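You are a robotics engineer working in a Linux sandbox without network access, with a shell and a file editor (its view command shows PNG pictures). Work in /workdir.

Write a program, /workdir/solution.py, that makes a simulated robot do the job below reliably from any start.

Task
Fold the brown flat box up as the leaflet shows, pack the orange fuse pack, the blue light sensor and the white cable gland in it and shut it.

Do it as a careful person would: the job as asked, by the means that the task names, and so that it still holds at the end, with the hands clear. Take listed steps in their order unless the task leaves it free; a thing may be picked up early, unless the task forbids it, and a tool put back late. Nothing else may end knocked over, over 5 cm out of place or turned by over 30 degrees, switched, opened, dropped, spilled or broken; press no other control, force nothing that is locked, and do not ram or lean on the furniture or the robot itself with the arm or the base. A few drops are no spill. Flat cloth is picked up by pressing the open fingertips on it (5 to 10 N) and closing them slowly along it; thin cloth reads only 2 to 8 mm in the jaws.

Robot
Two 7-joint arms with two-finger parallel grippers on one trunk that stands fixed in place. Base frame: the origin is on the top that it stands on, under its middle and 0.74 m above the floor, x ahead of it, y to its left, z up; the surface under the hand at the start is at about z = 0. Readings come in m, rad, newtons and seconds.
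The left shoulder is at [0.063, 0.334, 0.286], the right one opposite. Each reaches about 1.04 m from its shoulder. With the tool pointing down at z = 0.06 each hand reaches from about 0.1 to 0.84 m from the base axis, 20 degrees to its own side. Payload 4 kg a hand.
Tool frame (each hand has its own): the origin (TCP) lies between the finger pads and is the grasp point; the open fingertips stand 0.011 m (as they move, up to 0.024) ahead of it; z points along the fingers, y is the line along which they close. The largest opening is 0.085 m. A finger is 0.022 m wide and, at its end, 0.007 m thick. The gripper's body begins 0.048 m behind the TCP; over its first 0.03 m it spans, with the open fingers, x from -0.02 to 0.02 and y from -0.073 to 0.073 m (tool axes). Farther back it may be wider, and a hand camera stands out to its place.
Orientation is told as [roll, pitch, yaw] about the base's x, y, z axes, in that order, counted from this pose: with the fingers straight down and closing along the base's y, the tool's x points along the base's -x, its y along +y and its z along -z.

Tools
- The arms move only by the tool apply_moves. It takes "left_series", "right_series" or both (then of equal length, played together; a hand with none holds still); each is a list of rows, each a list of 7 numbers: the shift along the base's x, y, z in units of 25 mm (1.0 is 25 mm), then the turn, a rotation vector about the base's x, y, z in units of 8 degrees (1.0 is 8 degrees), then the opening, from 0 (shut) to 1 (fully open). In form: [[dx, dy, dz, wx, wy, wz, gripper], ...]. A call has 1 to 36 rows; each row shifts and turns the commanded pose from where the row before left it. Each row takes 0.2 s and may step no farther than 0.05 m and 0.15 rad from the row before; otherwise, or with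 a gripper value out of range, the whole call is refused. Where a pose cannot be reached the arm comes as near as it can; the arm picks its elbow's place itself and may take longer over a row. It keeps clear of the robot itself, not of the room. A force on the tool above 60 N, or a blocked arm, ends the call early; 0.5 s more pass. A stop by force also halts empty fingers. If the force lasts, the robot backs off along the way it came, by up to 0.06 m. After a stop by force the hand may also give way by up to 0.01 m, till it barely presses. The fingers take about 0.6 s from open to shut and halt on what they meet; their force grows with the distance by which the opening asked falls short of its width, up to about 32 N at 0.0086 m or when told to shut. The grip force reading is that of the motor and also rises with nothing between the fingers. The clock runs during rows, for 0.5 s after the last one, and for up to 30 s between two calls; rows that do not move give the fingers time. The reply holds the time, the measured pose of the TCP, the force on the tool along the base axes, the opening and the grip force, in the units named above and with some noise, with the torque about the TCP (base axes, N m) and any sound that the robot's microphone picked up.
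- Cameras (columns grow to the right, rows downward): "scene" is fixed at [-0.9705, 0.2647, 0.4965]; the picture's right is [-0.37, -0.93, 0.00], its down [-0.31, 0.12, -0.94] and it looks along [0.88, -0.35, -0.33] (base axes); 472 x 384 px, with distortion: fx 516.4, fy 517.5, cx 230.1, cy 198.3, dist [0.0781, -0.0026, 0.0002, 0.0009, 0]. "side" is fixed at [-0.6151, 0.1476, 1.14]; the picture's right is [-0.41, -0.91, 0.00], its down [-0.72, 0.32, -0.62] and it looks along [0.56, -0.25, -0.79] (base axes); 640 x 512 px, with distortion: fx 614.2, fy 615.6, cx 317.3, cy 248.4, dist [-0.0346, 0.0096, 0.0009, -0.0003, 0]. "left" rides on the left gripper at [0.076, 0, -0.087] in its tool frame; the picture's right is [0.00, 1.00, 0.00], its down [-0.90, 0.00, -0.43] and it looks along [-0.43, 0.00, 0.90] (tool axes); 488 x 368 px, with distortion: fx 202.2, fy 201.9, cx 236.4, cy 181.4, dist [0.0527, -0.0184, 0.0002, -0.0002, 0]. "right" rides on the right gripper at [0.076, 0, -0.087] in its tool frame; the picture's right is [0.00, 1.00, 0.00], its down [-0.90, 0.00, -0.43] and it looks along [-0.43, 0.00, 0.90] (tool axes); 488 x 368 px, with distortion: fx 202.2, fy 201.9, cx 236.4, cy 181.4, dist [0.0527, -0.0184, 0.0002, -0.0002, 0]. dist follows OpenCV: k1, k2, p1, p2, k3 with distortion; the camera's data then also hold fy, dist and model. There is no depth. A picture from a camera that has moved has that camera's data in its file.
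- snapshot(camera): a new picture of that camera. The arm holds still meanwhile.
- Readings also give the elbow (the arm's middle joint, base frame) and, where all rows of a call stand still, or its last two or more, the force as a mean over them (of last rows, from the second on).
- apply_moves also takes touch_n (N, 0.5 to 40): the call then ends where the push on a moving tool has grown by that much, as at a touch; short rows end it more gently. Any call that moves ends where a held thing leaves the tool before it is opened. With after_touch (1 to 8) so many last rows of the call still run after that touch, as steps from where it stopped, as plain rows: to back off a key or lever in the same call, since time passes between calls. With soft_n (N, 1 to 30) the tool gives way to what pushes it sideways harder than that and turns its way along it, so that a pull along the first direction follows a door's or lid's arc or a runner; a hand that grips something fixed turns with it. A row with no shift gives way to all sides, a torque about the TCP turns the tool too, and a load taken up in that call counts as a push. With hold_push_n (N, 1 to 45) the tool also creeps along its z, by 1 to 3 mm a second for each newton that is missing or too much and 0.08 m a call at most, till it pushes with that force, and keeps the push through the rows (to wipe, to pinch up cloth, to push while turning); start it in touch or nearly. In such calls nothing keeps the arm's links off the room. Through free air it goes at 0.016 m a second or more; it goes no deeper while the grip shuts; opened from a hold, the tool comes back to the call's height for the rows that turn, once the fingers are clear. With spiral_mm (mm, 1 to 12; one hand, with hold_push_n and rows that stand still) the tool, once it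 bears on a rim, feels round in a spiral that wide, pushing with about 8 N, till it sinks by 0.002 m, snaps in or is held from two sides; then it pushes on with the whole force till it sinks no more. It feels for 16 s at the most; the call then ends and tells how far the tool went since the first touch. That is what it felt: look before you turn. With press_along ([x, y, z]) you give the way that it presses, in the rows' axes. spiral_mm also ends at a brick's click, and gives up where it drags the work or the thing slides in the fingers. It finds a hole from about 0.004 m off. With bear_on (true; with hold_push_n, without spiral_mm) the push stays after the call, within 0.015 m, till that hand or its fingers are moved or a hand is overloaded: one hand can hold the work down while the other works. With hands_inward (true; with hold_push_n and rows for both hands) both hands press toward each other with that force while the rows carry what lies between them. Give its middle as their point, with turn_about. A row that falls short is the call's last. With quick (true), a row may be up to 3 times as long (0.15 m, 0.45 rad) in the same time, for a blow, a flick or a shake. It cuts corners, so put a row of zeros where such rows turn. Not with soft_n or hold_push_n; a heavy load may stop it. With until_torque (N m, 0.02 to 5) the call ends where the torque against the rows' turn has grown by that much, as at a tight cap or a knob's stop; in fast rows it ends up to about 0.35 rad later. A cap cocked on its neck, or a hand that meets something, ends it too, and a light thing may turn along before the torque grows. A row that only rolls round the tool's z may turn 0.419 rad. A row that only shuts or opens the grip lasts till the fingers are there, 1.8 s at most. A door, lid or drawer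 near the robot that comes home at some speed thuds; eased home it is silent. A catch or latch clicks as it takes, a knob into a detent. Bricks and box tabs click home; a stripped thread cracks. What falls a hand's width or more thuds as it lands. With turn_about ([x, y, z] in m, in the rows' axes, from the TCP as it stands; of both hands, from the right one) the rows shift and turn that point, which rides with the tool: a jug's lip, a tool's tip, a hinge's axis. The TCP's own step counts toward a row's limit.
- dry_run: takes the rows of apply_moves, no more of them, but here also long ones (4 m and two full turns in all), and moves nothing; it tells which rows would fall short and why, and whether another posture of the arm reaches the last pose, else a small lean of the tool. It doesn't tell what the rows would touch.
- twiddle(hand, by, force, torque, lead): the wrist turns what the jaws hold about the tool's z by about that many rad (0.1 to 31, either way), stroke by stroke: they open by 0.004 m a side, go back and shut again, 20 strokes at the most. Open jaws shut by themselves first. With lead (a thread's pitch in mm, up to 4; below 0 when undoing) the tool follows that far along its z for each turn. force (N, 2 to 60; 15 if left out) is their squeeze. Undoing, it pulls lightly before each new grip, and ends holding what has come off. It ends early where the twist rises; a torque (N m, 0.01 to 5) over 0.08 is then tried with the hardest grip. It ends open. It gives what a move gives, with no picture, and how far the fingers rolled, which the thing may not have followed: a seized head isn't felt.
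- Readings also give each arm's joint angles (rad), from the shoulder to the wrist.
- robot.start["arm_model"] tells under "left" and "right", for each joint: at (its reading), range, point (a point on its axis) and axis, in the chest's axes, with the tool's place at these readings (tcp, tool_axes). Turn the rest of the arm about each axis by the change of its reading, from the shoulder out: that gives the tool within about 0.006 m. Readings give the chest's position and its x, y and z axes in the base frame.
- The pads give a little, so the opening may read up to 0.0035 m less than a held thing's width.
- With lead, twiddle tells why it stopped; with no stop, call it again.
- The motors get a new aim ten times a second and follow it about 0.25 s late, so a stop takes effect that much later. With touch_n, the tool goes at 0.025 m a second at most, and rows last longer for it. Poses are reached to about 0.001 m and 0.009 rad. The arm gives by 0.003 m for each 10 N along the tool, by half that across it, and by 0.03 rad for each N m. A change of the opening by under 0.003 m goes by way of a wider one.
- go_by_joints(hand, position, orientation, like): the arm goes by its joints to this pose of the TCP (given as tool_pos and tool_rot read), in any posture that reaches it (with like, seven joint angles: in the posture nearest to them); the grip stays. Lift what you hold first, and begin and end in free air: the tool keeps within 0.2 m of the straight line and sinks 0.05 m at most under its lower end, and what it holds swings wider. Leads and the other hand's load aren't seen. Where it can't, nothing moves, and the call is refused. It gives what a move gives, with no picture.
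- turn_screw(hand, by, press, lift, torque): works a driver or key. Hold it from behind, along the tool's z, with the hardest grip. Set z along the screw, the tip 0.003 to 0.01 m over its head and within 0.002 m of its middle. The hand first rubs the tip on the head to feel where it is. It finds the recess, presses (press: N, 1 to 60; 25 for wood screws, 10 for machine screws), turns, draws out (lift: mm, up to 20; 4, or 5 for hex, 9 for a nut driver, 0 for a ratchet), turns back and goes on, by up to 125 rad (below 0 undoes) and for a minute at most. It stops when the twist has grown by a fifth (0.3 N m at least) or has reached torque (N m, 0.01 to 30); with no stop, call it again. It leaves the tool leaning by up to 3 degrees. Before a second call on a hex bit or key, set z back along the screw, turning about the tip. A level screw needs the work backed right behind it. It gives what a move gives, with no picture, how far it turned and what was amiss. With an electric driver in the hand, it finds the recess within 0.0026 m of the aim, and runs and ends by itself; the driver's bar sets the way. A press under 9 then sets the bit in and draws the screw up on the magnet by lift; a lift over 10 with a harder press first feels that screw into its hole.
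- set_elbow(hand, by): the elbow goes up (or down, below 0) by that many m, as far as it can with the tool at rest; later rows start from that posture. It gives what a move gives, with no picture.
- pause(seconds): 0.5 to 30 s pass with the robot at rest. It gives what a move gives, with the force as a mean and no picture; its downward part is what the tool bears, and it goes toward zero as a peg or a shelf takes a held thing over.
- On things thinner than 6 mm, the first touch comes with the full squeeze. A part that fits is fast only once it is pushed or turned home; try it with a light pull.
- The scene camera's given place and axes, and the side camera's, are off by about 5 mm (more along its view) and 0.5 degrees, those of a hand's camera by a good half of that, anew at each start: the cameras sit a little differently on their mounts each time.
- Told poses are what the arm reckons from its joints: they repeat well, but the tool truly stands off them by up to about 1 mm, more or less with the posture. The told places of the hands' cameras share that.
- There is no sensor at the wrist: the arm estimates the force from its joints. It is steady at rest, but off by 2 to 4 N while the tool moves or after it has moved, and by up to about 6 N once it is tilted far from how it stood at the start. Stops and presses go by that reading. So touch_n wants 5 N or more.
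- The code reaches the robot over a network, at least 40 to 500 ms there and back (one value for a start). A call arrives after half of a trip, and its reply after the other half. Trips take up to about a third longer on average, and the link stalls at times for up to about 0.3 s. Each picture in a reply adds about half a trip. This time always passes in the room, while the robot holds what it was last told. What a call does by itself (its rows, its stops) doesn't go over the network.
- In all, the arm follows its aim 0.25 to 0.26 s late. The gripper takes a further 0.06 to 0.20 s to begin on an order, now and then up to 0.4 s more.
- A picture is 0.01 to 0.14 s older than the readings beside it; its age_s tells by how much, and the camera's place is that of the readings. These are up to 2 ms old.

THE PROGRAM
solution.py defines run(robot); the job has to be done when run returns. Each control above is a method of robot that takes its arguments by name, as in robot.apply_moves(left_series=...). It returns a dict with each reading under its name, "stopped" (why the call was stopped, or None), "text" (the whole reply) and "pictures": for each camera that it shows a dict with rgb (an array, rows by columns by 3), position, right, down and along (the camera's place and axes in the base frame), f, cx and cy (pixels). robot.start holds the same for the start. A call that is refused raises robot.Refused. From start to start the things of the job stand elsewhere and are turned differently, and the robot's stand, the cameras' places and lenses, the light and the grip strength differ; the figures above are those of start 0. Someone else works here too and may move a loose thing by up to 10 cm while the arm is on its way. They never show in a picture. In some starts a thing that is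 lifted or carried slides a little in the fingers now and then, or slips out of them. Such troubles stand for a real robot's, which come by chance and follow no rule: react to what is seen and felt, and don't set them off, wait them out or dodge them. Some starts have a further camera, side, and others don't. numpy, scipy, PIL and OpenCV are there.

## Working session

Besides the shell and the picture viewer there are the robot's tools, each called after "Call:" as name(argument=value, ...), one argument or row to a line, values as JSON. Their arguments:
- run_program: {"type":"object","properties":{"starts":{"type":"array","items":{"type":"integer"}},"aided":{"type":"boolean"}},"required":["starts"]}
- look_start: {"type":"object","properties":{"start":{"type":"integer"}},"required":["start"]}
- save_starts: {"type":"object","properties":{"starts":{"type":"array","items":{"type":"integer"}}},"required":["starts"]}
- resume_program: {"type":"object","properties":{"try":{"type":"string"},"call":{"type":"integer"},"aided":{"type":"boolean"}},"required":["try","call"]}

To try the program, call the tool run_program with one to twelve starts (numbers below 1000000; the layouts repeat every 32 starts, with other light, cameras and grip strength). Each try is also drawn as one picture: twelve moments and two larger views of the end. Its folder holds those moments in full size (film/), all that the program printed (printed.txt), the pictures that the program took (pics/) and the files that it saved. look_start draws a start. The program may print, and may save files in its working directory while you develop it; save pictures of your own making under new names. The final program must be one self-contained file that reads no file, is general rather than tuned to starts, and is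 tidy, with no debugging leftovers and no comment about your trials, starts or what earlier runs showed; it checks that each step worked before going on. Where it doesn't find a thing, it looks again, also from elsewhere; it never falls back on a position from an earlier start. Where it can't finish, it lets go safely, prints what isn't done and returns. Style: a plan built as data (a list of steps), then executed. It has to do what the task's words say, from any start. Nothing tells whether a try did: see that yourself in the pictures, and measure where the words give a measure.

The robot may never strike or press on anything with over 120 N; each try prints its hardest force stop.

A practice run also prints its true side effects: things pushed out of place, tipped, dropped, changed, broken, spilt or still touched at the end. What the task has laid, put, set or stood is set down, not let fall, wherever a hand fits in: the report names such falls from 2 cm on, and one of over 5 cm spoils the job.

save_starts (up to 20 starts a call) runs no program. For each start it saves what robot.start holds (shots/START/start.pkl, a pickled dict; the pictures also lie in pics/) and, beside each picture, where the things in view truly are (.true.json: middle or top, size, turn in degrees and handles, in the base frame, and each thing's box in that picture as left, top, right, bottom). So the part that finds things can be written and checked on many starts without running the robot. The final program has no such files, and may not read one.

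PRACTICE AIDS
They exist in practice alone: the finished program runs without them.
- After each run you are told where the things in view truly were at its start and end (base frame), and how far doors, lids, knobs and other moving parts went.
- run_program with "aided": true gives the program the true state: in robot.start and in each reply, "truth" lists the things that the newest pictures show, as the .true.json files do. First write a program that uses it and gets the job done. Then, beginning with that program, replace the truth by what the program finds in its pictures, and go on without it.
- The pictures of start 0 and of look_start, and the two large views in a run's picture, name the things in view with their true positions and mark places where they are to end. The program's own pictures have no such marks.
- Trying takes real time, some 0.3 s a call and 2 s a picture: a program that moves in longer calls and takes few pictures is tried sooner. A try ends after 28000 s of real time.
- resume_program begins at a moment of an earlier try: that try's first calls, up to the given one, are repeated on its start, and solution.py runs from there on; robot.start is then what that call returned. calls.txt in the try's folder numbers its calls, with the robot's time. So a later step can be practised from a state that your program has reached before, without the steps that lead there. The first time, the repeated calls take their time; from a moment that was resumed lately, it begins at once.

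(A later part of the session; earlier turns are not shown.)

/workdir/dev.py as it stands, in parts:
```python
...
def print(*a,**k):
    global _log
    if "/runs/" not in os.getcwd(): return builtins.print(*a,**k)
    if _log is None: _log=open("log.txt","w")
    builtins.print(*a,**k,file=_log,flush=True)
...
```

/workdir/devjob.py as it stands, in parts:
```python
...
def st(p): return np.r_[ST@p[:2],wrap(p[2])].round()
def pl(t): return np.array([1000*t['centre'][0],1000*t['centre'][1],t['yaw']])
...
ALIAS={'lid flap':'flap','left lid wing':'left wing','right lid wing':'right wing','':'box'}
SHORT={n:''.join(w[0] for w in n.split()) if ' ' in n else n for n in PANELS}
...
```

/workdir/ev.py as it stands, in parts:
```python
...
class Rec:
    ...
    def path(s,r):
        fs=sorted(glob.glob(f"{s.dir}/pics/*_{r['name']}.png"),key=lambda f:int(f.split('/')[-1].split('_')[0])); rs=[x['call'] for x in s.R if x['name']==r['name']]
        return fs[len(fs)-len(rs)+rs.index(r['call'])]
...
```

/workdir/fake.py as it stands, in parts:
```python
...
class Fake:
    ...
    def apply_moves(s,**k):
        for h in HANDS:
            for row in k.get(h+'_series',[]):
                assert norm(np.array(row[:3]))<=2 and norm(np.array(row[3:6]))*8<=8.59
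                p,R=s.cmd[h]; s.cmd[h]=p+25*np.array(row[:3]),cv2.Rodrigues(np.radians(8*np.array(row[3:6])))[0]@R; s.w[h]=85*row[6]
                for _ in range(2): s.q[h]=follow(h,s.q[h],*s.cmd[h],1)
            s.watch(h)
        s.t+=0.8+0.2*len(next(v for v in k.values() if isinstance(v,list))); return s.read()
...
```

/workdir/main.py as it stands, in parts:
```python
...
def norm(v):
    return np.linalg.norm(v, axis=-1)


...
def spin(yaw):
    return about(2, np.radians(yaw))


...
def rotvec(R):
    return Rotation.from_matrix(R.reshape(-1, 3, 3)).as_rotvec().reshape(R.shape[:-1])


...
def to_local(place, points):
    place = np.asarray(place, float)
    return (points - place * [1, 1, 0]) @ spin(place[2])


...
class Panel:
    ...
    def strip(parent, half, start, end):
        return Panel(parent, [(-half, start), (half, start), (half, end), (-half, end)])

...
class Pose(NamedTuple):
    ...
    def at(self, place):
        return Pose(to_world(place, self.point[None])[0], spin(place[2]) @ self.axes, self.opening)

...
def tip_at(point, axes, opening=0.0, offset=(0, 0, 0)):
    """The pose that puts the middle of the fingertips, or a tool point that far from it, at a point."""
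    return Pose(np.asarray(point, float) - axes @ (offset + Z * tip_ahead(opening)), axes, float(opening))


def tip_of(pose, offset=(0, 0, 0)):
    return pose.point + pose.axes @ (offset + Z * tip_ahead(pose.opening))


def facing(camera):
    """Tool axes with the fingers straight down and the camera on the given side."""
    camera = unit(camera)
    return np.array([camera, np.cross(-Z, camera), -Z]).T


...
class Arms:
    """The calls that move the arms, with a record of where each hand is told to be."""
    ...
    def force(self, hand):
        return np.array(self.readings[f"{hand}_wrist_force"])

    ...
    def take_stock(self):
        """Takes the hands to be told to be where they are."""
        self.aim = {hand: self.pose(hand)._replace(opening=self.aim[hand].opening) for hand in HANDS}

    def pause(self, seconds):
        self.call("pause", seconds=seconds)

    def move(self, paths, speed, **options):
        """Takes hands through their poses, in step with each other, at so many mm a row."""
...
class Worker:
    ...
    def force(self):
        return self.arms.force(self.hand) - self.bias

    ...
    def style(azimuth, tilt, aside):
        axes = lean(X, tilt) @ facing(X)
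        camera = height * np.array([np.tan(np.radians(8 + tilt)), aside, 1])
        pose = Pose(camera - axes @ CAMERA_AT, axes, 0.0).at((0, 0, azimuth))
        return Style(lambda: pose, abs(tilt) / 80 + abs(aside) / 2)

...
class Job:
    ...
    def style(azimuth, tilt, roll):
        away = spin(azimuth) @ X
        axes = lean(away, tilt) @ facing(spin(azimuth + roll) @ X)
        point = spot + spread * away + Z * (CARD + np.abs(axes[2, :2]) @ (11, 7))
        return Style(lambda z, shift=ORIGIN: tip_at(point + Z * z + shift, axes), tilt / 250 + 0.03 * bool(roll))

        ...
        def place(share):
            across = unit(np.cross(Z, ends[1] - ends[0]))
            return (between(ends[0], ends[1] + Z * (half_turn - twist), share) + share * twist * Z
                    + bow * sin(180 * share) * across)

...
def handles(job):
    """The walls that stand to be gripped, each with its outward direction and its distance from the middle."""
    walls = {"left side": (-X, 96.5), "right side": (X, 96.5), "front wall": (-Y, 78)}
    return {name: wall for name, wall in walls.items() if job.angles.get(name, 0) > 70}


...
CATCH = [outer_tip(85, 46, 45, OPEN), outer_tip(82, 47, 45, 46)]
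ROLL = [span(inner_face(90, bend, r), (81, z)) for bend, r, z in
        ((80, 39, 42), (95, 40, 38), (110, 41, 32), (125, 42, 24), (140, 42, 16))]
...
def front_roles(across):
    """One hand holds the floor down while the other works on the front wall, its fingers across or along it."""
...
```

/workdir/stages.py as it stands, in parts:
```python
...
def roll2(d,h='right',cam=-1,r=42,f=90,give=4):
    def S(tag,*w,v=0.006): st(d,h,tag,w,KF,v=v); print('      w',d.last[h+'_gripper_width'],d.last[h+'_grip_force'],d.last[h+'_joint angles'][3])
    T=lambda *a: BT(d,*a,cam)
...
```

```bash
cd /workdir && cat > solution.py <<'E'
import sys; sys.path.insert(0,'/workdir')
from main import *
def run(robot):
    A=Arms(robot)
    def pack():
        t=robot.snapshot(camera='right')['truth']; t=t.get('things',t) if isinstance(t,dict) else t
        t=[x for x in t if 'fuse' in x['name']][0]; return 1000*np.array(t['centre']),t['yaw']
    p,yaw=pack(); d=spin(yaw)@Y
    if d[0]<0: d=-d
    ax=facing(np.cross(Z,d)); 
    if ax[0,0]>0: ax=facing(-np.cross(Z,d))
    p[2]=0; off=[0.]
    def pose(r,z,w): return tip_at(p+d*r+Z*z,ax,w)
    r=19+24+7+10
    A.move({'right':[pose(r,120,48)]},25); A.move({'right':[pose(r,5,48)]},12)
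    def raw(ws,wig):
        robot.apply_moves(right_series=[[0,0,wig*(-1)**k*0.04,0,0,0,w/85] for k,w in enumerate(ws)])
    for ws in ([47.7],[46.5],[45.5],[49.5],[44.5],[43],[40],[46,44],[44,40],[47.6,47.2,46.8,46.4],[48,48,40,40],[47.9,40],[40,39.9],[40,38.5]):
        r-=13; A.move({'right':[pose(r,5,48)]},3); A.pause(0.5); a=pack()[0]
        raw(ws,1); A.pause(1); b=pack()[0]; print(ws,'pushed',round(float((a-b)@d),1))
        raw([30],0); raw([48],0); A.take_stock() if False else None
E
```

```text
(no output)
```

Call:
run_program(
  starts=[2],
  aided=true,
)

```text
start 2: the program ran to its end; ended at 122 s after 115 calls; force stops 0; side effects: kit fuses on the floor; picture: runs/060_start2/film.png
truly, at the start (base frame, m): brown flat box middle [0.296, -0.373, 0.002], turned 41.0 degrees; orange fuse pack middle [0.433, -0.719, 0.009], turned 135.0 degrees; brown flat box inside top [0.295, -0.372, 0.003], turned 41.0 degrees; blue light sensor middle [0.636, -0.531, 0.009], turned -9.0 degrees; white cable gland middle [0.514, -0.445, 0.01], turned 10.0 degrees; leaflet middle [0.411, -0.049, 0.133], turned -38.0 degrees; brown flat box inner wall middle [0.403, -0.498, 0.002], turned to -0.0 degrees (shut 90.0, open 0.0); brown flat box right lid wing middle [0.243, -0.139, 0.002], turned to 0.0 degrees (shut 90.0, open 0.0); brown flat box wall top middle [0.385, -0.477, 0.002], turned to -0.0 degrees (shut 90.0, open 0.0); brown flat box right back ear middle [0.319, -0.213, 0.002], turned to 0.0 degrees (shut 90.0, open 0.0); brown flat box front wall middle [0.366, -0.455, 0.002], turned to -0.0 degrees (shut 90.0, open 0.0); brown flat box right front ear middle [0.459, -0.376, 0.002], turned to -0.0 degrees (shut 90.0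, open 0.0); brown flat box left front ear middle [0.273, -0.534, 0.002], turned to -0.0 degrees (shut 90.0, open 0.0); brown flat box right side middle [0.389, -0.294, 0.002], turned to 0.0 degrees (shut 90.0, open 0.0); brown flat box lid middle [0.16, -0.214, 0.002], turned to 0.0 degrees (shut 90.0, open 0.0); brown flat box back wall middle [0.226, -0.292, 0.002], turned to -0.0 degrees (shut 90.0, open 0.0)
truly, at the end (base frame, m): brown flat box middle [0.296, -0.373, 0.002], turned 41.0 degrees; orange fuse pack middle [0.231, -0.935, -0.731], turned 137.0 degrees; brown flat box inside top [0.295, -0.372, 0.003], turned 41.0 degrees; blue light sensor middle [0.636, -0.531, 0.009], turned -9.0 degrees; white cable gland middle [0.514, -0.445, 0.01], turned 10.0 degrees; leaflet middle [0.411, -0.049, 0.133], turned -38.0 degrees; brown flat box left front ear middle [0.273, -0.534, 0.002], turned to -0.0 degrees (shut 90.0, open 0.0); brown flat box right lid wing middle [0.243, -0.139, 0.002], turned to 0.0 degrees (shut 90.0, open 0.0); brown flat box right back ear middle [0.319, -0.213, 0.002], turned to 0.0 degrees (shut 90.0, open 0.0); brown flat box inner wall middle [0.403, -0.498, 0.002], turned to -0.0 degrees (shut 90.0, open 0.0); brown flat box wall top middle [0.385, -0.477, 0.002], turned to -0.0 degrees (shut 90.0, open 0.0); brown flat box right side middle [0.389, -0.294, 0.002], turned to 0.0 degrees (shut 90.0, open 0.0); brown flat box front wall middle [0.366, -0.455, 0.002], turned to -0.0 degrees (shut 90.0, open 0.0); brown flat box lid middle [0.16, -0.214, 0.002], turned to 0.0 degrees (shut 90.0, open 0.0); brown flat box back wall middle [0.226, -0.292, 0.002], turned to -0.0 degrees (shut 90.0, open 0.0); brown flat box lid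 flap middle [0.097, -0.14, 0.002], turned to 0.0 degrees (shut 90.0, open 0.0)
truly, parts that move: brown flat box inner wall turns from 90 (shut) to 0 (open) degrees: -0 at the start, -0 to -0 on the way, -0 at the end; brown flat box right lid wing turns from 90 (shut) to 0 (open) degrees: 0 at the start, 0 to 0 on the way, 0 at the end; brown flat box wall top turns from 90 (shut) to 0 (open) degrees: -0 at the start, -0 to -0 on the way, -0 at the end; brown flat box right back ear turns from 90 (shut) to 0 (open) degrees: 0 at the start, 0 to 0 on the way, 0 at the end; brown flat box front wall turns from 90 (shut) to 0 (open) degrees: -0 at the start, -0 to -0 on the way, -0 at the end; brown flat box right front ear turns from 90 (shut) to 0 (open) degrees: -0 at the start, -0 to -0 on the way, -0 at the end; brown flat box left front ear turns from 90 (shut) to 0 (open) degrees: -0 at the start, -0 to -0 on the way, -0 at the end; brown flat box right side turns from 90 (shut) to 0 (open) degrees: 0 at the start, 0 to 0 on the way, 0 at the end
[47.7] pushed 0.0
[46.5] pushed 1.4
[45.5] pushed 0.7
[49.5] pushed 249.6
[44.5] pushed 0.0
[43] pushed 0.0
[40] pushed 0.0
[46, 44] pushed 0.0
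[44, 40] pushed 0.0
[47.6, 47.2, 46.8, 46.4] pushed 0.0
[48, 48, 40, 40] pushed 0.0
[47.9, 40] pushed 0.0
[40, 39.9] pushed 0.0
[40, 38.5] pushed 0.0
```

```bash
cd /workdir && cat > probe.py <<'E'
import sys; sys.path.insert(0,'/workdir')
from devjob import *
class P:
    def __init__(s,robot,hand,role,at):
        s.r=robot; s.A=Arms(robot); s.h=hand
        s.T={}; s.look('scene'); s.look(hand)
        s.place=pl(s.T['box']); now=s.A.pose(hand)
        s.style=min(role.styles,key=lambda st:norm(rotvec(st.pose(*at).at(s.place).axes@now.axes.T)))
        s.A.aim={**s.A.aim,hand:s.style.pose(*at).at(s.place)}; s.show('start')
    def look(s,cam):
        o=s.r.snapshot(camera=cam); s.note(o)
    def note(s,o):
        t=o.get('truth') or []; t=t.get('things',t) if isinstance(t,dict) else t
        for x in t: n=x['name'].replace('brown flat box','').strip(); s.T[ALIAS.get(n,n)]=x
    def show(s,tag):
        s.note(s.A.readings); p=s.A.pose(s.h)
        print(tag,to_local(s.place,tip_of(p)),'w%.1f g%.1f'%(p.opening,s.A.readings[s.h+'_grip_force']),'F',(spin(-s.place[2])@s.A.force(s.h)).round(),
            {SHORT[n]:round(s.T[n]['now']) for n in ('front wall','wall top','inner wall','left front ear','right front ear','left side','right side') if n in s.T and 'now' in s.T[n]},'click'*s.A.readings['text'].count('click'),'LEFT' if s.A.readings['stopped'] else '')
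    def go(s,*path,speed=6,pic=False):
        s.A.move({s.h:[s.style.pose(*c).at(s.place) for c in path]},speed)
        if pic: s.look(s.h)
        s.show(np.round(path[-1],1))
E
cat > solution.py <<'E'
import sys; sys.path.insert(0,'/workdir')
from probe import *
def run(robot):
    p=P(robot,'right',front_roles(True)[1],CATCH[1])
    for c in ROLL[:3]: p.go(c,pic=True)
E
```

```text
(no output)
```

Call:
resume_program(
  try="057_start1",
  call=220,
  aided=true,
)

```text
start 1: the program ran to its end; ended at 465 s after 8 calls; force stops 0; side effects: kit box is still touched; kit box front is still touched; kit box inner is still touched; picture: runs/061_start1/film.png
truly, at the start (base frame, m): brown flat box middle [0.217, -0.406, 0.002], turned 42.0 degrees; orange fuse pack middle [0.401, -0.614, 0.009], turned 144.0 degrees; brown flat box inside top [0.216, -0.404, 0.003], turned 42.0 degrees; blue light sensor middle [0.43, -0.51, 0.009], turned -157.0 degrees; white cable gland middle [0.586, -0.514, 0.01], turned -26.0 degrees; leaflet middle [0.585, -0.146, 0.133], turned -40.0 degrees; brown flat box right front ear middle [0.38, -0.404, 0.002], turned to -0.0 degrees (shut 90.0, open 0.0); brown flat box inner wall middle [0.327, -0.528, 0.002], turned to -0.0 degrees (shut 90.0, open 0.0); brown flat box wall top middle [0.308, -0.507, 0.002], turned to -0.0 degrees (shut 90.0, open 0.0); brown flat box front wall middle [0.289, -0.486, 0.002], turned to -0.0 degrees (shut 90.0, open 0.0); brown flat box right lid wing middle [0.159, -0.173, 0.002], turned to 0.0 degrees (shut 90.0, open 0.0); brown flat box right back ear middle [0.237, -0.245, 0.002], turned to 0.0 degrees (shut 90.0, open 0.0); brown flat box right side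 middle [0.308, -0.324, 0.002], turned to 0.0 degrees (shut 90.0, open 0.0); brown flat box left front ear middle [0.198, -0.567, 0.002], turned to -0.0 degrees (shut 90.0, open 0.0); brown flat box left side middle [0.126, -0.487, 0.002], turned to -0.0 degrees (shut 90.0, open 0.0); brown flat box back wall middle [0.146, -0.326, 0.002], turned to -0.0 degrees (shut 90.0, open 0.0)
truly, at the end (base frame, m): brown flat box middle [0.325, -0.478, 0.001], turned 41.0 degrees; orange fuse pack middle [0.569, -0.818, 0.009], turned 144.0 degrees; brown flat box inside top [0.324, -0.477, 0.003], turned 41.0 degrees; blue light sensor middle [0.748, -0.511, 0.009], turned -156.0 degrees; white cable gland middle [0.586, -0.514, 0.01], turned -26.0 degrees; brown flat box inner wall middle [0.361, -0.519, 0.045], turned to 70.0 degrees (shut 90.0, open 0.0); brown flat box wall top middle [0.377, -0.537, 0.055], turned to 47.7 degrees (shut 90.0, open 0.0); brown flat box front wall middle [0.379, -0.539, 0.027], turned to 90.8 degrees (shut 90.0, open 0.0); brown flat box right back ear middle [0.321, -0.365, 0.029], turned to 70.0 degrees (shut 90.0, open 0.0); brown flat box right front ear middle [0.427, -0.488, 0.029], turned to 96.6 degrees (shut 90.0, open 0.0); brown flat box right side middle [0.399, -0.413, 0.027], turned to 85.6 degrees (shut 90.0, open 0.0); brown flat box back wall middle [0.254, -0.398, 0.002], turned to 0.2 degrees (shut 90.0, open 0.0); brown flat box left front ear middle [0.323, -0.58, 0.029], turned to 97.4 degrees (shut 90.0, open 0.0); brown flat box left back ear middle [0.221, -0.465, 0.029], turned to 88.5 degrees (shut 90.0, open 0.0); brown flat box left side middle [0.252, -0.543, 0.027], turned to 86.1 degrees (shut 90.0,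 open 0.0); brown flat box lid middle [0.187, -0.322, 0.002], turned to -0.2 degrees (shut 90.0, open 0.0)
truly, parts that move: brown flat box right front ear turns from 90 (shut) to 0 (open) degrees: -0 at the start, -21.2 to 149.1 on the way, 96.6 at the end; brown flat box inner wall turns from 90 (shut) to 0 (open) degrees: -0 at the start, -0 to 70.4 on the way, 70 at the end; brown flat box wall top turns from 90 (shut) to 0 (open) degrees: -0 at the start, -0 to 95.6 on the way, 47.7 at the end; brown flat box front wall turns from 90 (shut) to 0 (open) degrees: -0 at the start, -0 to 91.4 on the way, 90.8 at the end; brown flat box right lid wing turns from 90 (shut) to 0 (open) degrees: 0 at the start, 0 to 0.3 on the way, 0.3 at the end; brown flat box right back ear turns from 90 (shut) to 0 (open) degrees: 0 at the start, -21.5 to 150.3 on the way, 70 at the end; brown flat box right side turns from 90 (shut) to 0 (open) degrees: 0 at the start, 0 to 145.7 on the way, 85.6 at the end; brown flat box left front ear turns from 90 (shut) to 0 (open) degrees: -0 at the start, -29.6 to 143.4 on the way, 97.4 at the end
start [  3.7 -58.5  54. ] w49.7 g3.7 F [-1. -5. -1.] {'fw': 91, 'wt': 52, 'iw': 29, 'lfe': 98, 'rfe': 98, 'ls': 85, 'rs': 84}  
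[59.7 53.6 28.7 48.6] [  3.6 -56.5  46.3] w49.1 g6.0 F [ -3. -12.  -1.] {'fw': 91, 'wt': 54, 'iw': 43, 'lfe': 102, 'rfe': 101, 'ls': 84, 'rs': 84}  
[58.5 46.1 19.8 47.9] [  3.7 -56.2  43.1] w50.0 g8.2 F [ -2. -13.   4.] {'fw': 91, 'wt': 45, 'iw': 61, 'lfe': 100, 'rfe': 99, 'ls': 85, 'rs': 84}  
[58.7 37.3 13.4 45.9] [  3.5 -58.4  38.2] w48.9 g8.3 F [-5. -9. 11.] {'fw': 91, 'wt': 47, 'iw': 70, 'lfe': 97, 'rfe': 97, 'ls': 86, 'rs': 86}
```

```bash
cd /workdir && cat > solution.py <<'E'
import sys; sys.path.insert(0,'/workdir')
from probe import *
def run(robot):
    p=P(robot,'right',front_roles(True)[1],ROLL[0])
    for c in ROLL[1:3]: p.go(c,pic=True)
E
sed -n 215,224p runs/057_start1/calls.txt; ls runs/061_start1/pics
```

```text
215 452.5 s apply_moves
216 453.5 s apply_moves
217 457.8 s apply_moves
218 460.8 s apply_moves
219 462.2 s apply_moves
220 463.8 s apply_moves
221 465.3 s apply_moves
222 468.9 s apply_moves
223 470.0 s apply_moves
224 472.2 s apply_moves
260_scene.json
260_scene.png
261_right.json
261_right.png
263_right.json
263_right.png
265_right.json
265_right.png
267_right.json
267_right.png
```

Call:
resume_program(
  try="057_start1",
  call=220,
  aided=true,
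)

```text
start 1: the program ran to its end; ended at 465 s after 7 calls; force stops 0; side effects: kit box is still touched; kit box inner is still touched; picture: runs/062_start1/film.png
truly, at the start (base frame, m): brown flat box middle [0.217, -0.406, 0.002], turned 42.0 degrees; orange fuse pack middle [0.401, -0.614, 0.009], turned 144.0 degrees; brown flat box inside top [0.216, -0.404, 0.003], turned 42.0 degrees; blue light sensor middle [0.43, -0.51, 0.009], turned -157.0 degrees; white cable gland middle [0.586, -0.514, 0.01], turned -26.0 degrees; leaflet middle [0.585, -0.146, 0.133], turned -40.0 degrees; brown flat box right front ear middle [0.38, -0.404, 0.002], turned to -0.0 degrees (shut 90.0, open 0.0); brown flat box inner wall middle [0.327, -0.528, 0.002], turned to -0.0 degrees (shut 90.0, open 0.0); brown flat box wall top middle [0.308, -0.507, 0.002], turned to -0.0 degrees (shut 90.0, open 0.0); brown flat box front wall middle [0.289, -0.486, 0.002], turned to -0.0 degrees (shut 90.0, open 0.0); brown flat box right lid wing middle [0.159, -0.173, 0.002], turned to 0.0 degrees (shut 90.0, open 0.0); brown flat box right back ear middle [0.237, -0.245, 0.002], turned to 0.0 degrees (shut 90.0, open 0.0); brown flat box right side middle [0.308, -0.324, 0.002], turned to 0.0 degrees (shut 90.0, open 0.0); brown flat box left front ear middle [0.198, -0.567, 0.002], turned to -0.0 degrees (shut 90.0, open 0.0); brown flat box left side middle [0.126, -0.487, 0.002], turned to -0.0 degrees (shut 90.0, open 0.0); brown flat box back wall middle [0.146, -0.326, 0.002], turned to -0.0 degrees (shut 90.0, open 0.0)
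truly, at the end (base frame, m): brown flat box middle [0.321, -0.475, 0.002], turned 41.0 degrees; orange fuse pack middle [0.569, -0.818, 0.009], turned 144.0 degrees; brown flat box inside top [0.32, -0.473, 0.003], turned 41.0 degrees; blue light sensor middle [0.748, -0.511, 0.009], turned -156.0 degrees; white cable gland middle [0.586, -0.514, 0.01], turned -26.0 degrees; brown flat box wall top middle [0.376, -0.538, 0.054], turned to 70.3 degrees (shut 90.0, open 0.0); brown flat box inner wall middle [0.359, -0.518, 0.048], turned to 43.9 degrees (shut 90.0, open 0.0); brown flat box front wall middle [0.376, -0.538, 0.027], turned to 83.3 degrees (shut 90.0, open 0.0); brown flat box right back ear middle [0.317, -0.362, 0.028], turned to 70.0 degrees (shut 90.0, open 0.0); brown flat box right side middle [0.395, -0.411, 0.027], turned to 87.2 degrees (shut 90.0, open 0.0); brown flat box left front ear middle [0.321, -0.579, 0.028], turned to 88.9 degrees (shut 90.0, open 0.0); brown flat box back wall middle [0.251, -0.394, 0.002], turned to 0.0 degrees (shut 90.0, open 0.0); brown flat box left back ear middle [0.217, -0.46, 0.028], turned to 88.4 degrees (shut 90.0, open 0.0); brown flat box left side middle [0.247, -0.539, 0.027], turned to 87.2 degrees (shut 90.0, open 0.0); brown flat box lid middle [0.184, -0.317, 0.002], turned to -0.0 degrees (shut 90.0, open 0.0); brown flat box right lid wing middle [0.266, -0.241, 0.002], turned to 0.3 degrees (shut 90.0, open 0.0)
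truly, parts that move: brown flat box right front ear turns from 90 (shut) to 0 (open) degrees: -0 at the start, -0 to -0 on the way, -0 at the end; brown flat box inner wall turns from 90 (shut) to 0 (open) degrees: -0 at the start, -0 to 43.9 on the way, 43.9 at the end; brown flat box wall top turns from 90 (shut) to 0 (open) degrees: -0 at the start, -0 to 70.3 on the way, 70.3 at the end; brown flat box front wall turns from 90 (shut) to 0 (open) degrees: -0 at the start, -0 to 91 on the way, 83.3 at the end; brown flat box right lid wing turns from 90 (shut) to 0 (open) degrees: 0 at the start, 0 to 0.3 on the way, 0.3 at the end; brown flat box right back ear turns from 90 (shut) to 0 (open) degrees: 0 at the start, 0 to 70 on the way, 70 at the end; brown flat box right side turns from 90 (shut) to 0 (open) degrees: 0 at the start, 0 to 87.2 on the way, 87.2 at the end; brown flat box left front ear turns from 90 (shut) to 0 (open) degrees: -0 at the start, -0 to 98.2 on the way, 88.9 at the end
start [  3.7 -58.5  54. ] w49.7 g3.7 F [-1. -5. -1.] {'fw': 91, 'wt': 52, 'iw': 29, 'lfe': 98, 'ls': 85, 'rs': 84}  
[58.5 46.1 19.8 47.9] [  0.  -59.1  46.6] w48.1 g0.5 F [-1.  0.  2.] {'fw': 81, 'wt': 65, 'iw': 37, 'lfe': 88, 'ls': 85, 'rs': 85}  
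[58.7 37.3 13.4 45.9] [ -0.3 -58.1  37.5] w46.7 g0.6 F [-2.  3.  1.] {'fw': 83, 'wt': 70, 'iw': 44, 'lfe': 89, 'ls': 87, 'rs': 87}
```

```bash
cd /workdir && ./seg 057_start1 6 300 170 | tail -14; ./seg 057_start1 9 70 190 | grep -v "go_by"; echo ---7;  ./seg 057_start7 9 50 190 | grep -v go_by
```

```text
 #307 t622 (lF[-3 3 25]) r[ 0.2 -74.9 53.1] w0 F[-2 2 32] wt=88 iw=91
 #308 t623 pause (lF[-3 3 25]) (rF[-1 1 31]) wt=90 iw=89
 #309 t625 (lF[-3 3 25]) r[ -0.2 -75.7 115.5] w0 F[-2 -0 -2]
 #310 t626 l[ 0.9 39.4 10 ] w0 F[ 0 -0 -2] Y=-475
 #311 t628 l[ 1.3 39.7 122.1] w0 F[ 0 -1 -2]
 hinges {'fw': (90, 89.4), 'wt': (56, 90.1), 'iw': (97, 89.1)} lead 135
 hinges {'fw': (90, 89.4), 'wt': (56, 90.1), 'iw': (97, 89.1)} lead 149
 fit True n198 sh0.89 d0.7 moved [-2.4 0.3 0.1] err [-1.5 0.1 -0.1]
 bring ease 1.00 box [ 563 -108 2] [('r', 58, 0.01, 'z', [0.0, 0.0, -1.0], 'x', [-1.0, 0.0, 0.0])]
 #314 t632 go_by r[ 27.3 -79.8 239 ] w0 F[-2 -1 -0]
 hinges {'fw': (90, 89.4), 'wt': (74, 90.1), 'iw': (83, 89.1)} lead 197
 hinges {'fw': (90, 89.4), 'wt': (56, 90.1), 'iw': (97, 89.1)} lead 154
 fit True n367 sh0.92 d0.5 moved [ 1.6 0.1 -0 ] err [ 0.1 0.2 -0.1]
 check True
== 9 fold the back wall up call 366 t752 wall 1434
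 bring ease 1.00 box [ 568 -110 1] [('r', 11, 0.19, 'z', [-0.42, 0.0, -0.91], 'x', [0.9, 0.0, -0.4])]
 #369 t761 r[ -0.1 -77.6 120.1] w28 F[-2 -1 0]
 fit True n115 sh0.96 d2.2 moved [ 2.3 -2.7 -0.3] err [ 2 -2 -0.3]
 #371 t762 r[ 1.3 -79.5 120.2] w28 F[-1 -1 1]
 #372 t763 r[ 1.6 -80.1 74.6] w28 F[-1 -0 -2]
 #373 t766 r[ 1.5 -79.7 17.9] w28 F[0 0 1]
 #374 t767 r[ 1.1 -78.7 17.3] w10 F[-1 1 0]
 #375 t772 r[ 3.2 -43.5 165.8] w36 F[-1 -6 22] wt=87 iw=94 bw=11 lid=35 rbe=71 Y=-487 tilt=46
 #376 t777 pause (rF[-1 -6 20]) wt=82 iw=99 bw=14 lid=33 rbe=74
 #377 t782 r[ 3.2 -78.2 27.6] w10 F[-2 -6 21] wt=76 iw=104 bw=-0 X=325 tilt=0
 #378 t783 r[ 2.7 -78.1 28.1] w28 F[ 1 1 -0]
 #379 t785 r[ 1.5 -73.3 119.8] w28 F[-0 -2 -2]
 hinges {'bw': (7, 0.0)} lead 3695
 hinges {'bw': (8, 0.0)} lead 3785
 fit True n89 sh0.89 d2.0 moved [-2.1 -4.6 -0.4] err [-2.1 0.3 0.3]
 bring ease 1.00 box [ 573 -115 0] [('r', 40, 0.03, 'z', [0.0, 0.0, -1.0], 'x', [-0.5, 0.9, 0.0])]
 #382 t787 r[ 1.1 -73.4 118.9] w0 F[ 0 -2 -2]
 hinges {'bw': (7, 0.0)} lead 8897
 hinges {'bw': (7, 0.0)} lead 8800
 fit True n242 sh0.80 d0.8 moved [ 1.8 -0.4 0 ] err [-0.3 -0.1 0.4]
 check False
>> fold the back wall up: not yet as it should be
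 bring ease 0.91 box [ 575 -114 0] [('r', 5, 0.11, 'z', [-0.21, 0.0, -0.98], 'x', [1.0, 0.0, -0.2])]
 #387 t804 r[ 0.4 -78.3 117.6] w28 F[ 0 -0 -1]
 fit True n118 sh0.89 d0.9 moved [-1.5 2 0.2] err [-1.8 1.9 0.6]
 #389 t805 r[ -1.1 -76.5 117.5] w28 F[-2 -0 -0]
 #390 t806 r[ -1.1 -75.8 72.3] w28 F[-2 -0 0]
 #391 t809 r[ -1 -75.6 16.2] w28 F[-0 -1 -0]
 #392 t810 r[ -1.5 -78.4 15.4] w9 F[-1 -1 -2] Y=-484
 #393 t815 r[ -0.1 -42 168.4] w34 F[ 0 -7 29] wt=67 iw=113 bw=24 lid=28 rbe=79 X=323 Y=-495 yaw=-2 tilt=52
 #394 t820 pause (rF[ 3 4 15]) wt=61 iw=119 bw=72 lid=13 rbe=88 X=325 Y=-523 tilt=72
 #395 t825 r[ 0.6 -77.8 19.9] w9 F[-0 -3 8] bw=29 rbe=85 X=327 Y=-487 yaw=0 tilt=0
 #396 t826 r[ 0.9 -70.7 20.7] w28 F[-0 -0 1] iw=92 Y=-494
 #397 t828 r[ -0.3 -44 117.4] w28 F[-1 -1 0] fw=86 wt=58 iw=84 lfe=89 Y=-519 tilt=34
 hinges {'bw': (2, 27.4)} lead 4927
 hinges {'bw': (3, 27.4)} lead 4774
 fit True n78 sh0.72 d1.7 moved [ -1.3 -32.1 -1.4] err [-3.1 1.8 0.2]
 bring ease 1.00 box [ 594 -137 -1] [('r', 40, 0.03, 'z', [0.0, 0.0, -1.0], 'x', [-0.5, 0.9, 0.0])]
 #400 t831 r[ -0.4 -77.1 116.3] w9 F[-1 -1 -0] fw=90 wt=71 iw=109 X=324 Y=-486 tilt=1
 hinges {'bw': (6, 29.2)} lead 3756
 hinges {'bw': (7, 29.2)} lead 3978
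 fit False n71 sh0.23 d2.1 moved [ 0.8 1.1 -0.1] err [ 29.7 -186 -55.9]
 bring ease 1.00 box [ 594 -137 -1] [('r', 31, 0.1, 'z', [0.0, 0.0, -1.0], 'x', [0.9, -0.5, 0.0])]
 BRING FAILED
 bring ease 1.00 box [ 594 -137 -1] [('r', 13, 0.08, 'z', [0.0, 0.0, -1.0], 'x', [-0.0, -1.0, 0.0])]
 BRING FAILED
 bring ease 1.00 box [ 594 -137 -1] [('r', 31, 0.11, 'z', [0.0, 0.0, -1.0], 'x', [0.9, -0.5, 0.0])]
 hinges {'bw': (13, -12.4)} lead 6430
 hinges {'bw': (11, -12.4)} lead 6669
 fit False n71 sh0.15 d2.1 moved [0.6 1 0 ] err [ -50.5 -194.2 29.2]
 check False
>> fold the back wall up: not yet as it should be
 bring ease 1.00 box [ 594 -137 -1] [('r', 15, 0.04, 'z', [-0.05, 0.0, -1.0], 'x', [0.0, -1.0, 0.0])]
 #411 t875 r[-26 -65.6 115.7] w36 F[ 1 -1 -2] fw=52 wt=46 iw=71 bw=-6 ls=87 lfe=86 rs=87 rfe=86 X=490 Y=-547 yaw=-92 tilt=8
 fit False n1 sh0.00 d40.0 moved [-0 5.4 1.2] err [-167.1 35.2 92.4]
 bring ease 1.00 box [ 594 -137 -1] [('r', 85, 0.01, 'z', [0.0, 0.0, -1.0], 'x', [-0.0, -1.0, 0.0])]
---7
== 9 fold the back wall up call 307 t763 wall 1311
 bring ease 0.98 box [ 709 -125 41] [('r', 17, 0.26, 'z', [-0.57, 0.0, -0.82], 'x', [0.8, 0.0, -0.6])]
 #310 t775 r[ 5.5 -79 121.6] w28 F[-0 1 1]
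 fit True n105 sh0.95 d2.1 moved [-2.2 0.7 -0.6] err [ 2.2 2.7 -0.1]
 #312 t777 r[ 3.1 -77.7 121.3] w28 F[-1 1 2]
 #313 t779 r[ 3.4 -77.7 77 ] w28 F[-1 1 2]
 #314 t782 r[ 3.7 -77.4 20.1] w28 F[1 1 2]
 #315 t784 r[ 3.6 -78.9 19.7] w10 F[1 1 2] iw=90
 #316 t789 r[ 3.3 -41.8 164.6] w37 F[-2 -4 19] wt=89 iw=92 bw=10 lid=35 rbe=70 Y=-594 yaw=41 tilt=45
 #317 t795 pause (rF[-2 -3 18]) bw=11 rbe=72
 #318 t799 r[ 4.3 -78.1 31.4] w10 F[-0 -6 21] wt=85 iw=96 bw=-0 lid=13 X=413 Y=-597 tilt=0
 #319 t801 r[ 4 -78.9 31.5] w28 F[ 0 -0 2]
 #320 t804 r[ 3.2 -71.6 120.9] w28 F[-1 -0 1]
 hinges {'bw': (7, -0.0)} lead 4866
 hinges {'bw': (8, -0.0)} lead 4732
 fit True n98 sh0.88 d1.9 moved [ 2.4 -7.3 0.2] err [ 0.5 -0.6 0.1]
 bring ease 1.00 box [ 714 -129 40] [('r', 13, 0.02, 'z', [0.0, 0.0, -1.0], 'x', [0.9, 0.5, 0.0])]
 #323 t807 r[ 3 -71.5 120.5] w0 F[-1 -0 1]
 hinges {'bw': (5, -0.0)} lead 12313
 hinges {'bw': (6, -0.0)} lead 12448
 fit True n277 sh0.76 d0.7 moved [ 0.9 0.1 -0.2] err [ 1.4 -0.5 -0.1]
 check False
>> fold the back wall up: not yet as it should be
 bring ease 1.00 box [ 715 -129 40] [('r', 16, 0.25, 'z', [-0.57, 0.0, -0.82], 'x', [0.8, 0.0, -0.6])]
 #327 t818 r[ 1.2 -80 121.5] w28 F[-0 1 1]
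 fit True n99 sh0.92 d2.0 moved [-1.1 0.7 0.2] err [0.4 0.2 0.1]
 #329 t820 r[ 0.7 -78.6 121.6] w28 F[-0 1 2]
 #330 t821 r[ 0.9 -78.1 76.4] w28 F[1 2 2]
 #331 t825 r[ 0.7 -77.7 19.8] w28 F[1 1 1]
 #332 t826 r[ -0.3 -78.5 19.5] w10 F[1 0 1] Y=-595
 #333 t831 r[ -0.1 -41.1 164.6] w36 F[-3 -4 22] wt=83 iw=97 bw=14 lid=33 rbe=74 X=366 Y=-543 tilt=47
 #334 t837 pause (rF[-4 -3 15]) wt=81 iw=100 bw=20 lid=28 rbe=78
 #335 t841 r[ 0.7 -78.9 29.8] w10 F[-1 -2 20] bw=5 lid=13 X=415 Y=-598 tilt=0
 #336 t844 r[ 0.9 -78.8 30.2] w28 F[-0 -1 2]
 #337 t846 r[ 0.2 -76.5 121.4] w28 F[0 0 2]
 hinges {'bw': (12, 4.7)} lead 4638
 hinges {'bw': (10, 4.7)} lead 3966
 fit True n101 sh0.86 d1.8 moved [ 0.3 -3.3 0.1] err [-1.4 -2.1 0.2]
 bring ease 1.00 box [ 716 -131 40] [('r', 13, 0.02, 'z', [0.0, 0.0, -1.0], 'x', [0.9, 0.5, 0.0])]
 #340 t850 r[ -0.2 -76.4 120.7] w0 F[1 0 2]
 hinges {'bw': (10, 4.7)} lead 10394
 hinges {'bw': (10, 4.7)} lead 10563
 fit True n270 sh0.73 d0.8 moved [ 2.7 0.2 -0.2] err [ 1.4 -1.9 0.1]
 check False
>> fold the back wall up: not yet as it should be
```

```bash
cd /workdir && ./seg 057_start22 2 42 200 | sed "s/'z'.*//"; echo; grep -E "^==|>>" runs/057_start22/log.txt | cut -c1-100 | uniq | head -30; ./seg 057_start22 5 200 150 | grep -E "hinges|check|fit"
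```

```text
== 2 turn the right back ear in call 86 t197 wall 359
 bring ease 0.91 box [ 248 41 -179] [('r', 18, 0.78, 
 #87 t207 go_by l[220.2 101.7 237.9] w0 F[ 0 -0 2]
 #88 t212 go_by r[-156.6 -222.5 86.6] w0 F[-1 -1 0]
 #89 t217 go_by r[ 53.8 -340.3 120.7] w0 F[-2 -0 2]
 #90 t218 r[ 52.9 -339.4 122.5] w46 F[-1 0 2]
 bring ease 1.00 box [ 248 41 -179] [('r', 31, 0.04, 
 #92 t220 r[ 53.8 -340.2 120.5] w0 F[-1 -0 2]
 #93 t223 go_by l[ 82.9 -117.9 535.5] w0 F[0 0 2]
 #94 t225 go_by l[ 3.2 -469.4 552.8] w0 F[-0 1 2]
 #95 t228 go_by r[ 64.7 -292.8 91.3] w0 F[0 0 0]
 #96 t231 go_by r[ 54.6 -317.1 268.8] w0 F[-0 -1 0]
 part white cable gland err [ 0.6 -2.4 0.3] doubt 2.8
 bring ease 1.00 box [ 248 41 -179] [('r', 18, 0.76, 
 #98 t236 go_by r[ 83.4 -295.3 124.5] w0 F[ 0 -1 -0]
 #99 t237 go_by r[ 72.3 -299.4 84.8] w0 F[-1 -0 1]
 #100 t239 go_by r[ 52 -333.5 120.5] w0 F[-1 1 1]
 #101 t241 r[ 51.4 -332.7 122.3] w46 F[-1 1 1]
 bring ease 1.00 box [ 248 41 -179] [('r', 31, 0.04, 
 #103 t243 r[ 52.7 -333.7 119.9] w0 F[-1 1 1]
 #104 t245 go_by r[ 60.8 -261 69.6] w0 F[ 1 -2 -1]
 #105 t249 go_by r[ 53.4 -310.8 268.9] w0 F[-1 -1 -0]
 part white cable gland err [ 0.4 -2.2 1.1] doubt 3.0
 bring ease 1.00 box [ 248 41 -179] [('r', 18, 0.76, 
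 #107 t252 go_by r[ 30 -268.3 82.4] w0 F[ 1 -1 1]
 #108 t255 go_by r[ 52.6 -333.7 120.9] w0 F[-1 -0 0]
 #109 t256 r[ 51.8 -333 122.9] w46 F[-1 0 0]
 bring ease 1.00 box [ 248 41 -179] [('r', 31, 0.04, 
 #111 t258 r[ 52.6 -333.9 120.9] w0 F[-1 1 0]
 #112 t261 go_by r[ 66.1 -309.3 77.2] w0 F[ 0 -1 -0]
 #113 t262 go_by r[ 73.2 -292.3 117.1] w0 F[-0 -1 -1]
 #114 t265 go_by r[ 52.8 -310.7 268.9] w0 F[-1 -1 -0]
 part white cable gland err [ 1 -1.6 1.1] doubt 3.0
 bring ease 1.00 box [ 248 41 -179] [('r', 18, 0.76, 
 #116 t269 go_by r[ 30.1 -267.4 82.2] w0 F[-1 -3 0]
 #117 t272 go_by r[ 52.1 -334.1 120.9] w0 F[-1 1 1]
 #118 t273 r[ 51.3 -333.3 122.8] w46 F[-1 0 1]
 bring ease 1.00 box [ 248 41 -179] [('r', 31, 0.04, 
 #120 t275 r[ 52.2 -334.1 120.7] w0 F[-2 1 1]
 #121 t277 go_by r[ 75.1 -280.8 65.7] w0 F[-0 -0 0]
 #122 t280 go_by r[ 96 -270.8 137.4] w0 F[ 1 -2 -0]
 #123 t282 go_by r[ 52.9 -311.7 268.5] w0 F[-1 -1 -1]

== 0 fold the sides up call 14 t34 wall 50
== 1 turn the left back ear in call 64 t150 wall 267
== 2 turn the right back ear in call 86 t197 wall 359
>> turn the right back ear in: the white cable gland does not stay where it was seen
>> turn the right back ear in: not yet as it should be
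>> turn the right back ear in: the white cable gland does not stay where it was seen
>> turn the right back ear in: not yet as it should be
>> turn the right back ear in: the white cable gland does not stay where it was seen
>> turn the right back ear in: not yet as it should be
>> turn the right back ear in: the white cable gland does not stay where it was seen
>> turn the right back ear in: not yet as it should be
== 3 turn the left front ear in call 434 t942 wall 1490
== 4 turn the right front ear in call 455 t990 wall 1562
== 5 crease the front wall call 482 t1048 wall 1654
>> crease the front wall: the hand finds nothing firm to press on
>> crease the front wall: not yet as it should be
== 6 roll the inner wall in and lock its tabs call 569 t1263 wall 2073
== 7 fold the lid's wings call 619 t1359 wall 2261
== 8 fold the lid's flap call 642 t1429 wall 2384
== 9 fold the back wall up call 673 t1489 wall 2505
== 10 pack the orange fuse pack call 688 t1525 wall 2567
== 11 pack the blue light sensor call 705 t1562 wall 2620
== 12 pack the white cable gland call 747 t1663 wall 2767
== 13 shut the lid call 764 t1700 wall 2819
== end 14 call 802 t1795 wall 2972
 fit True n174 sh0.80 d0.5 moved [-0.5 1.7 0 ] err [0.1 1 0.1]
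 hinges {'fw': (-2, -0.0), 'wt': (16, 11.8)} lead 1305
 hinges {'fw': (-2, -0.0), 'wt': (16, 11.8)} lead 1409
 fit True n171 sh0.85 d0.8 moved [-0.7 -3.9 -1.1] err [ 0.5 0.1 -0 ]
 hinges {'fw': (0, -0.0), 'wt': (14, 11.8)} lead 3036
 hinges {'fw': (-2, -0.0), 'wt': (16, 11.8)} lead 3070
 fit True n291 sh0.90 d0.4 moved [-0.1 -0.2 -0.1] err [ 0.4 -0.1 -0.1]
 check False
 fit True n185 sh0.86 d0.5 moved [-0.4 0.9 0.2] err [-0 0.8 0.2]
 hinges {'fw': (50, 51.1), 'wt': (58, 56.8)} lead 4538
 hinges {'fw': (50, 51.1), 'wt': (58, 56.8)} lead 4538
 fit True n250 sh0.94 d0.6 moved [-0 -1 -0] err [-0 -0.2 0.1]
 check True
```

```bash
cd /workdir && ./seg 057_start22 5 40 170 | sed "s/'z'.*//" | tail -32; sed -n '/^def find_part/,/^def [a-z_]*(.*views/p' src/3_vision.py | head -90; grep -n "^class\|^def" src/3_vision.py; ls runs/057_start22/pics | sed -n 20,44p | tr '\n' ' '
```

```text
 #489 t1068 r[ -19 -251.2 7 ] w37 F[-0 -1 -0]
 #490 t1076 r[ 355.2 -348.2 36.1] w36 F[-0 -1 -1]
 #491 t1077 r[ 356.1 -348.4 21.3] w36 F[-1 -1 -1]
 #492 t1079 r[ 356 -348.3 7.5] w36 F[-1 -1 -0]
 #493 t1080 r[ 356.5 -347.9 9.9] w50 F[-1 0 -0]
 #494 t1081 r[ 355.8 -348 34.3] w50 F[-1 -1 -1]
 #495 t1083 r[ 356 -347.5 119.6] w50 F[-1 -1 -1]
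 bring ease 1.00 box [ 165 168 -179] [('l', 12, 0.14, 
 #496 t1085 r[ 355.2 -348.4 116.3] w0 F[-0 -2 -0]
 #497 t1096 go_by r[ 10.1 -322.4 600.1] w0 F[-2 -2 -2]
 #498 t1100 go_by r[-252.2 -194.5 622.1] w0 F[ 1 -2 -1]
 #499 t1101 go_by r[-349.9 -152.3 523.5] w0 F[ 1 -2 -2]
 #500 t1103 go_by l[-18.4 -69.7 138.7] w0 F[-2 -2 0]
 #501 t1106 go_by l[ -36.2 -129.4 103.1] w0 F[1 0 0]
 #502 t1109 go_by l[ 20.8 33.3 122.8] w0 F[-0 -2 -1]
 #503 t1117 go_by r[ -0.6 -207.2 118.3] w0 F[0 0 1]
 fit True n174 sh0.80 d0.5 moved [-0.5 1.7 0 ] err [0.1 1 0.1]
 #506 t1119 l[ 21.7 32 122.6] w0 F[ 1 -2 1] r[ 0.6 -208.2 118.3] w0 F[0 0 0]
 #507 t1120 l[21 31.5 77.8] w0 F[ 0 -1 1]
 #508 t1123 l[21.3 31.4 21.7] w0 F[ 0 -2 2]
 #509 t1125 l[20.8 31.7 7.5] w0 F[ 1 -2 8]
 #510 t1126 l[20.7 31.8 7.1] w0 F[ 2 -5 24]
 #511 t1127 l[20.8 31.8 7 ] w0 F[ 1 -5 30]
 #512 t1128 (lF[ 1 -5 30]) r[ 0.7 -208.4 72.4] w0 F[ 0 -1 2]
 #513 t1132 (lF[ 1 -5 30]) r[ 0.7 -208.1 8.9] w0 F[-0 -1 1]
 #514 t1134 (lF[ 1 -5 30]) r[ 0.8 -199.4 4 ] w0 F[ 0 -10 2] Y=1
 #515 t1135 (lF[ 1 -2 27]) r[ -0.5 -199.3 4.2] w0 F[ -2 -13 1] Y=-2
 #516 t1136 (lF[-0 1 25]) r[ -0.5 -199.3 4.7] w0 F[ -2 -16 1] Y=-4
 #517 t1137 (lF[ 1 3 25]) r[ 2.7 -198.6 6 ] w0 F[ -2 -16 2] wt=2 iw=2
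 #518 t1138 (lF[ 1 4 24]) r[ 2.3 -198.7 6.2] w0 F[ -1 -19 2] Y=-6
 #519 t1142 (lF[ 1 5 24]) r[ 1.1 -185.5 37.9] w0 F[ -1 -10 4] wt=28 iw=15
 #520 t1144 pause (lF[ 1 5 24]) (rF[ -1 -10 4])
def find_part(view, name):
    """The places at which a view shows something of a part's colour and size."""
    length, width, height = PARTS[name].size
    maybe, strength = part_pixels(view, name)
    maybe = cv2.morphologyEx((maybe & ~view.leaflet).astype(np.uint8), cv2.MORPH_CLOSE, np.ones((3, 3)))
    finds = []
    for contour in cv2.findContours(maybe, cv2.RETR_EXTERNAL, cv2.CHAIN_APPROX_NONE)[0]:
        hull = cv2.convexHull(contour)
        pixels = hull[:, 0].astype(float)
        if cv2.contourArea(hull) < 20 or view.rays(pixels)[:, 2].max() > -0.35:
            continue
        blob = cv2.fillConvexPoly(np.zeros_like(maybe), hull, 1)
        ring = cv2.dilate(blob, np.ones((11, 11))) > cv2.dilate(blob, np.ones((5, 5)))
        blob = blob > 0
        if np.percentile(strength[blob], 65) < np.percentile(strength[ring], 80) + 0.28 or view.robot[blob].mean() > 0.4:
            continue
        centre, sides, yaw = cv2.minAreaRect(view.on_level(pixels, height / 2)[:, :2].astype(np.float32))
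        yaw += 90 * (sides[1] > sides[0])
        sight = to_local((*centre, yaw), view.frame()[0]) - Z * height / 2
        pixel = norm(sight) ** 2 / sight[2] / view.focal[0]
        smear = height * np.abs(sight[:2]) / sight[2]
        excess = np.array([max(sides), min(sides)]) + pixel - (length, width)
        slack = 0.2 * np.array([length, width]) + 3 + pixel
        whole = (pixels > 1).all() and (pixels < np.array(maybe.shape[::-1]) - 2).all()
        if whole and (excess > -slack - [0, max(0, 0.8 * width - height)]).all() and (excess < smear.max() + slack).all():
            doubt = pixel + 0.15 * norm(smear) + 0.3 * norm(excess - smear) + 20 * view.robot[blob].mean()
            finds.append(Find(np.array([*centre, yaw]), doubt))
    return finds
5:class Camera:
17:class View:
101:def climb(score, start, steps, rounds=4, reach=2):
111:def find_blank(views):
130:def find_leaflet(views, box):
170:def find_bench(views, leaflet, standing):
201:def outline_matches(view, frames, reach):
239:class Fit(NamedTuple):
247:def fit_box(views, place, angles, calibrate=False):
286:def seek_box(views, place, angles):
307:def locate_box(views, place, angles):
317:def measure_hinges(views, place, angles, names):
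357:class Find(NamedTuple):
362:def part_pixels(view, name):
373:def find_part(view, name):
019_side.png 023_left.json 023_left.png 041_left.json 041_left.png 054_left.json 054_left.png 058_right.json 058_right.png 059_left.json 059_left.png 084_left.json 084_left.png 085_right.json 085_right.png 089_left.json 089_left.png 090_right.json 090_right.png 110_left.json 110_left.png 111_right.json 111_right.png 118_right.json 118_right.png 
```

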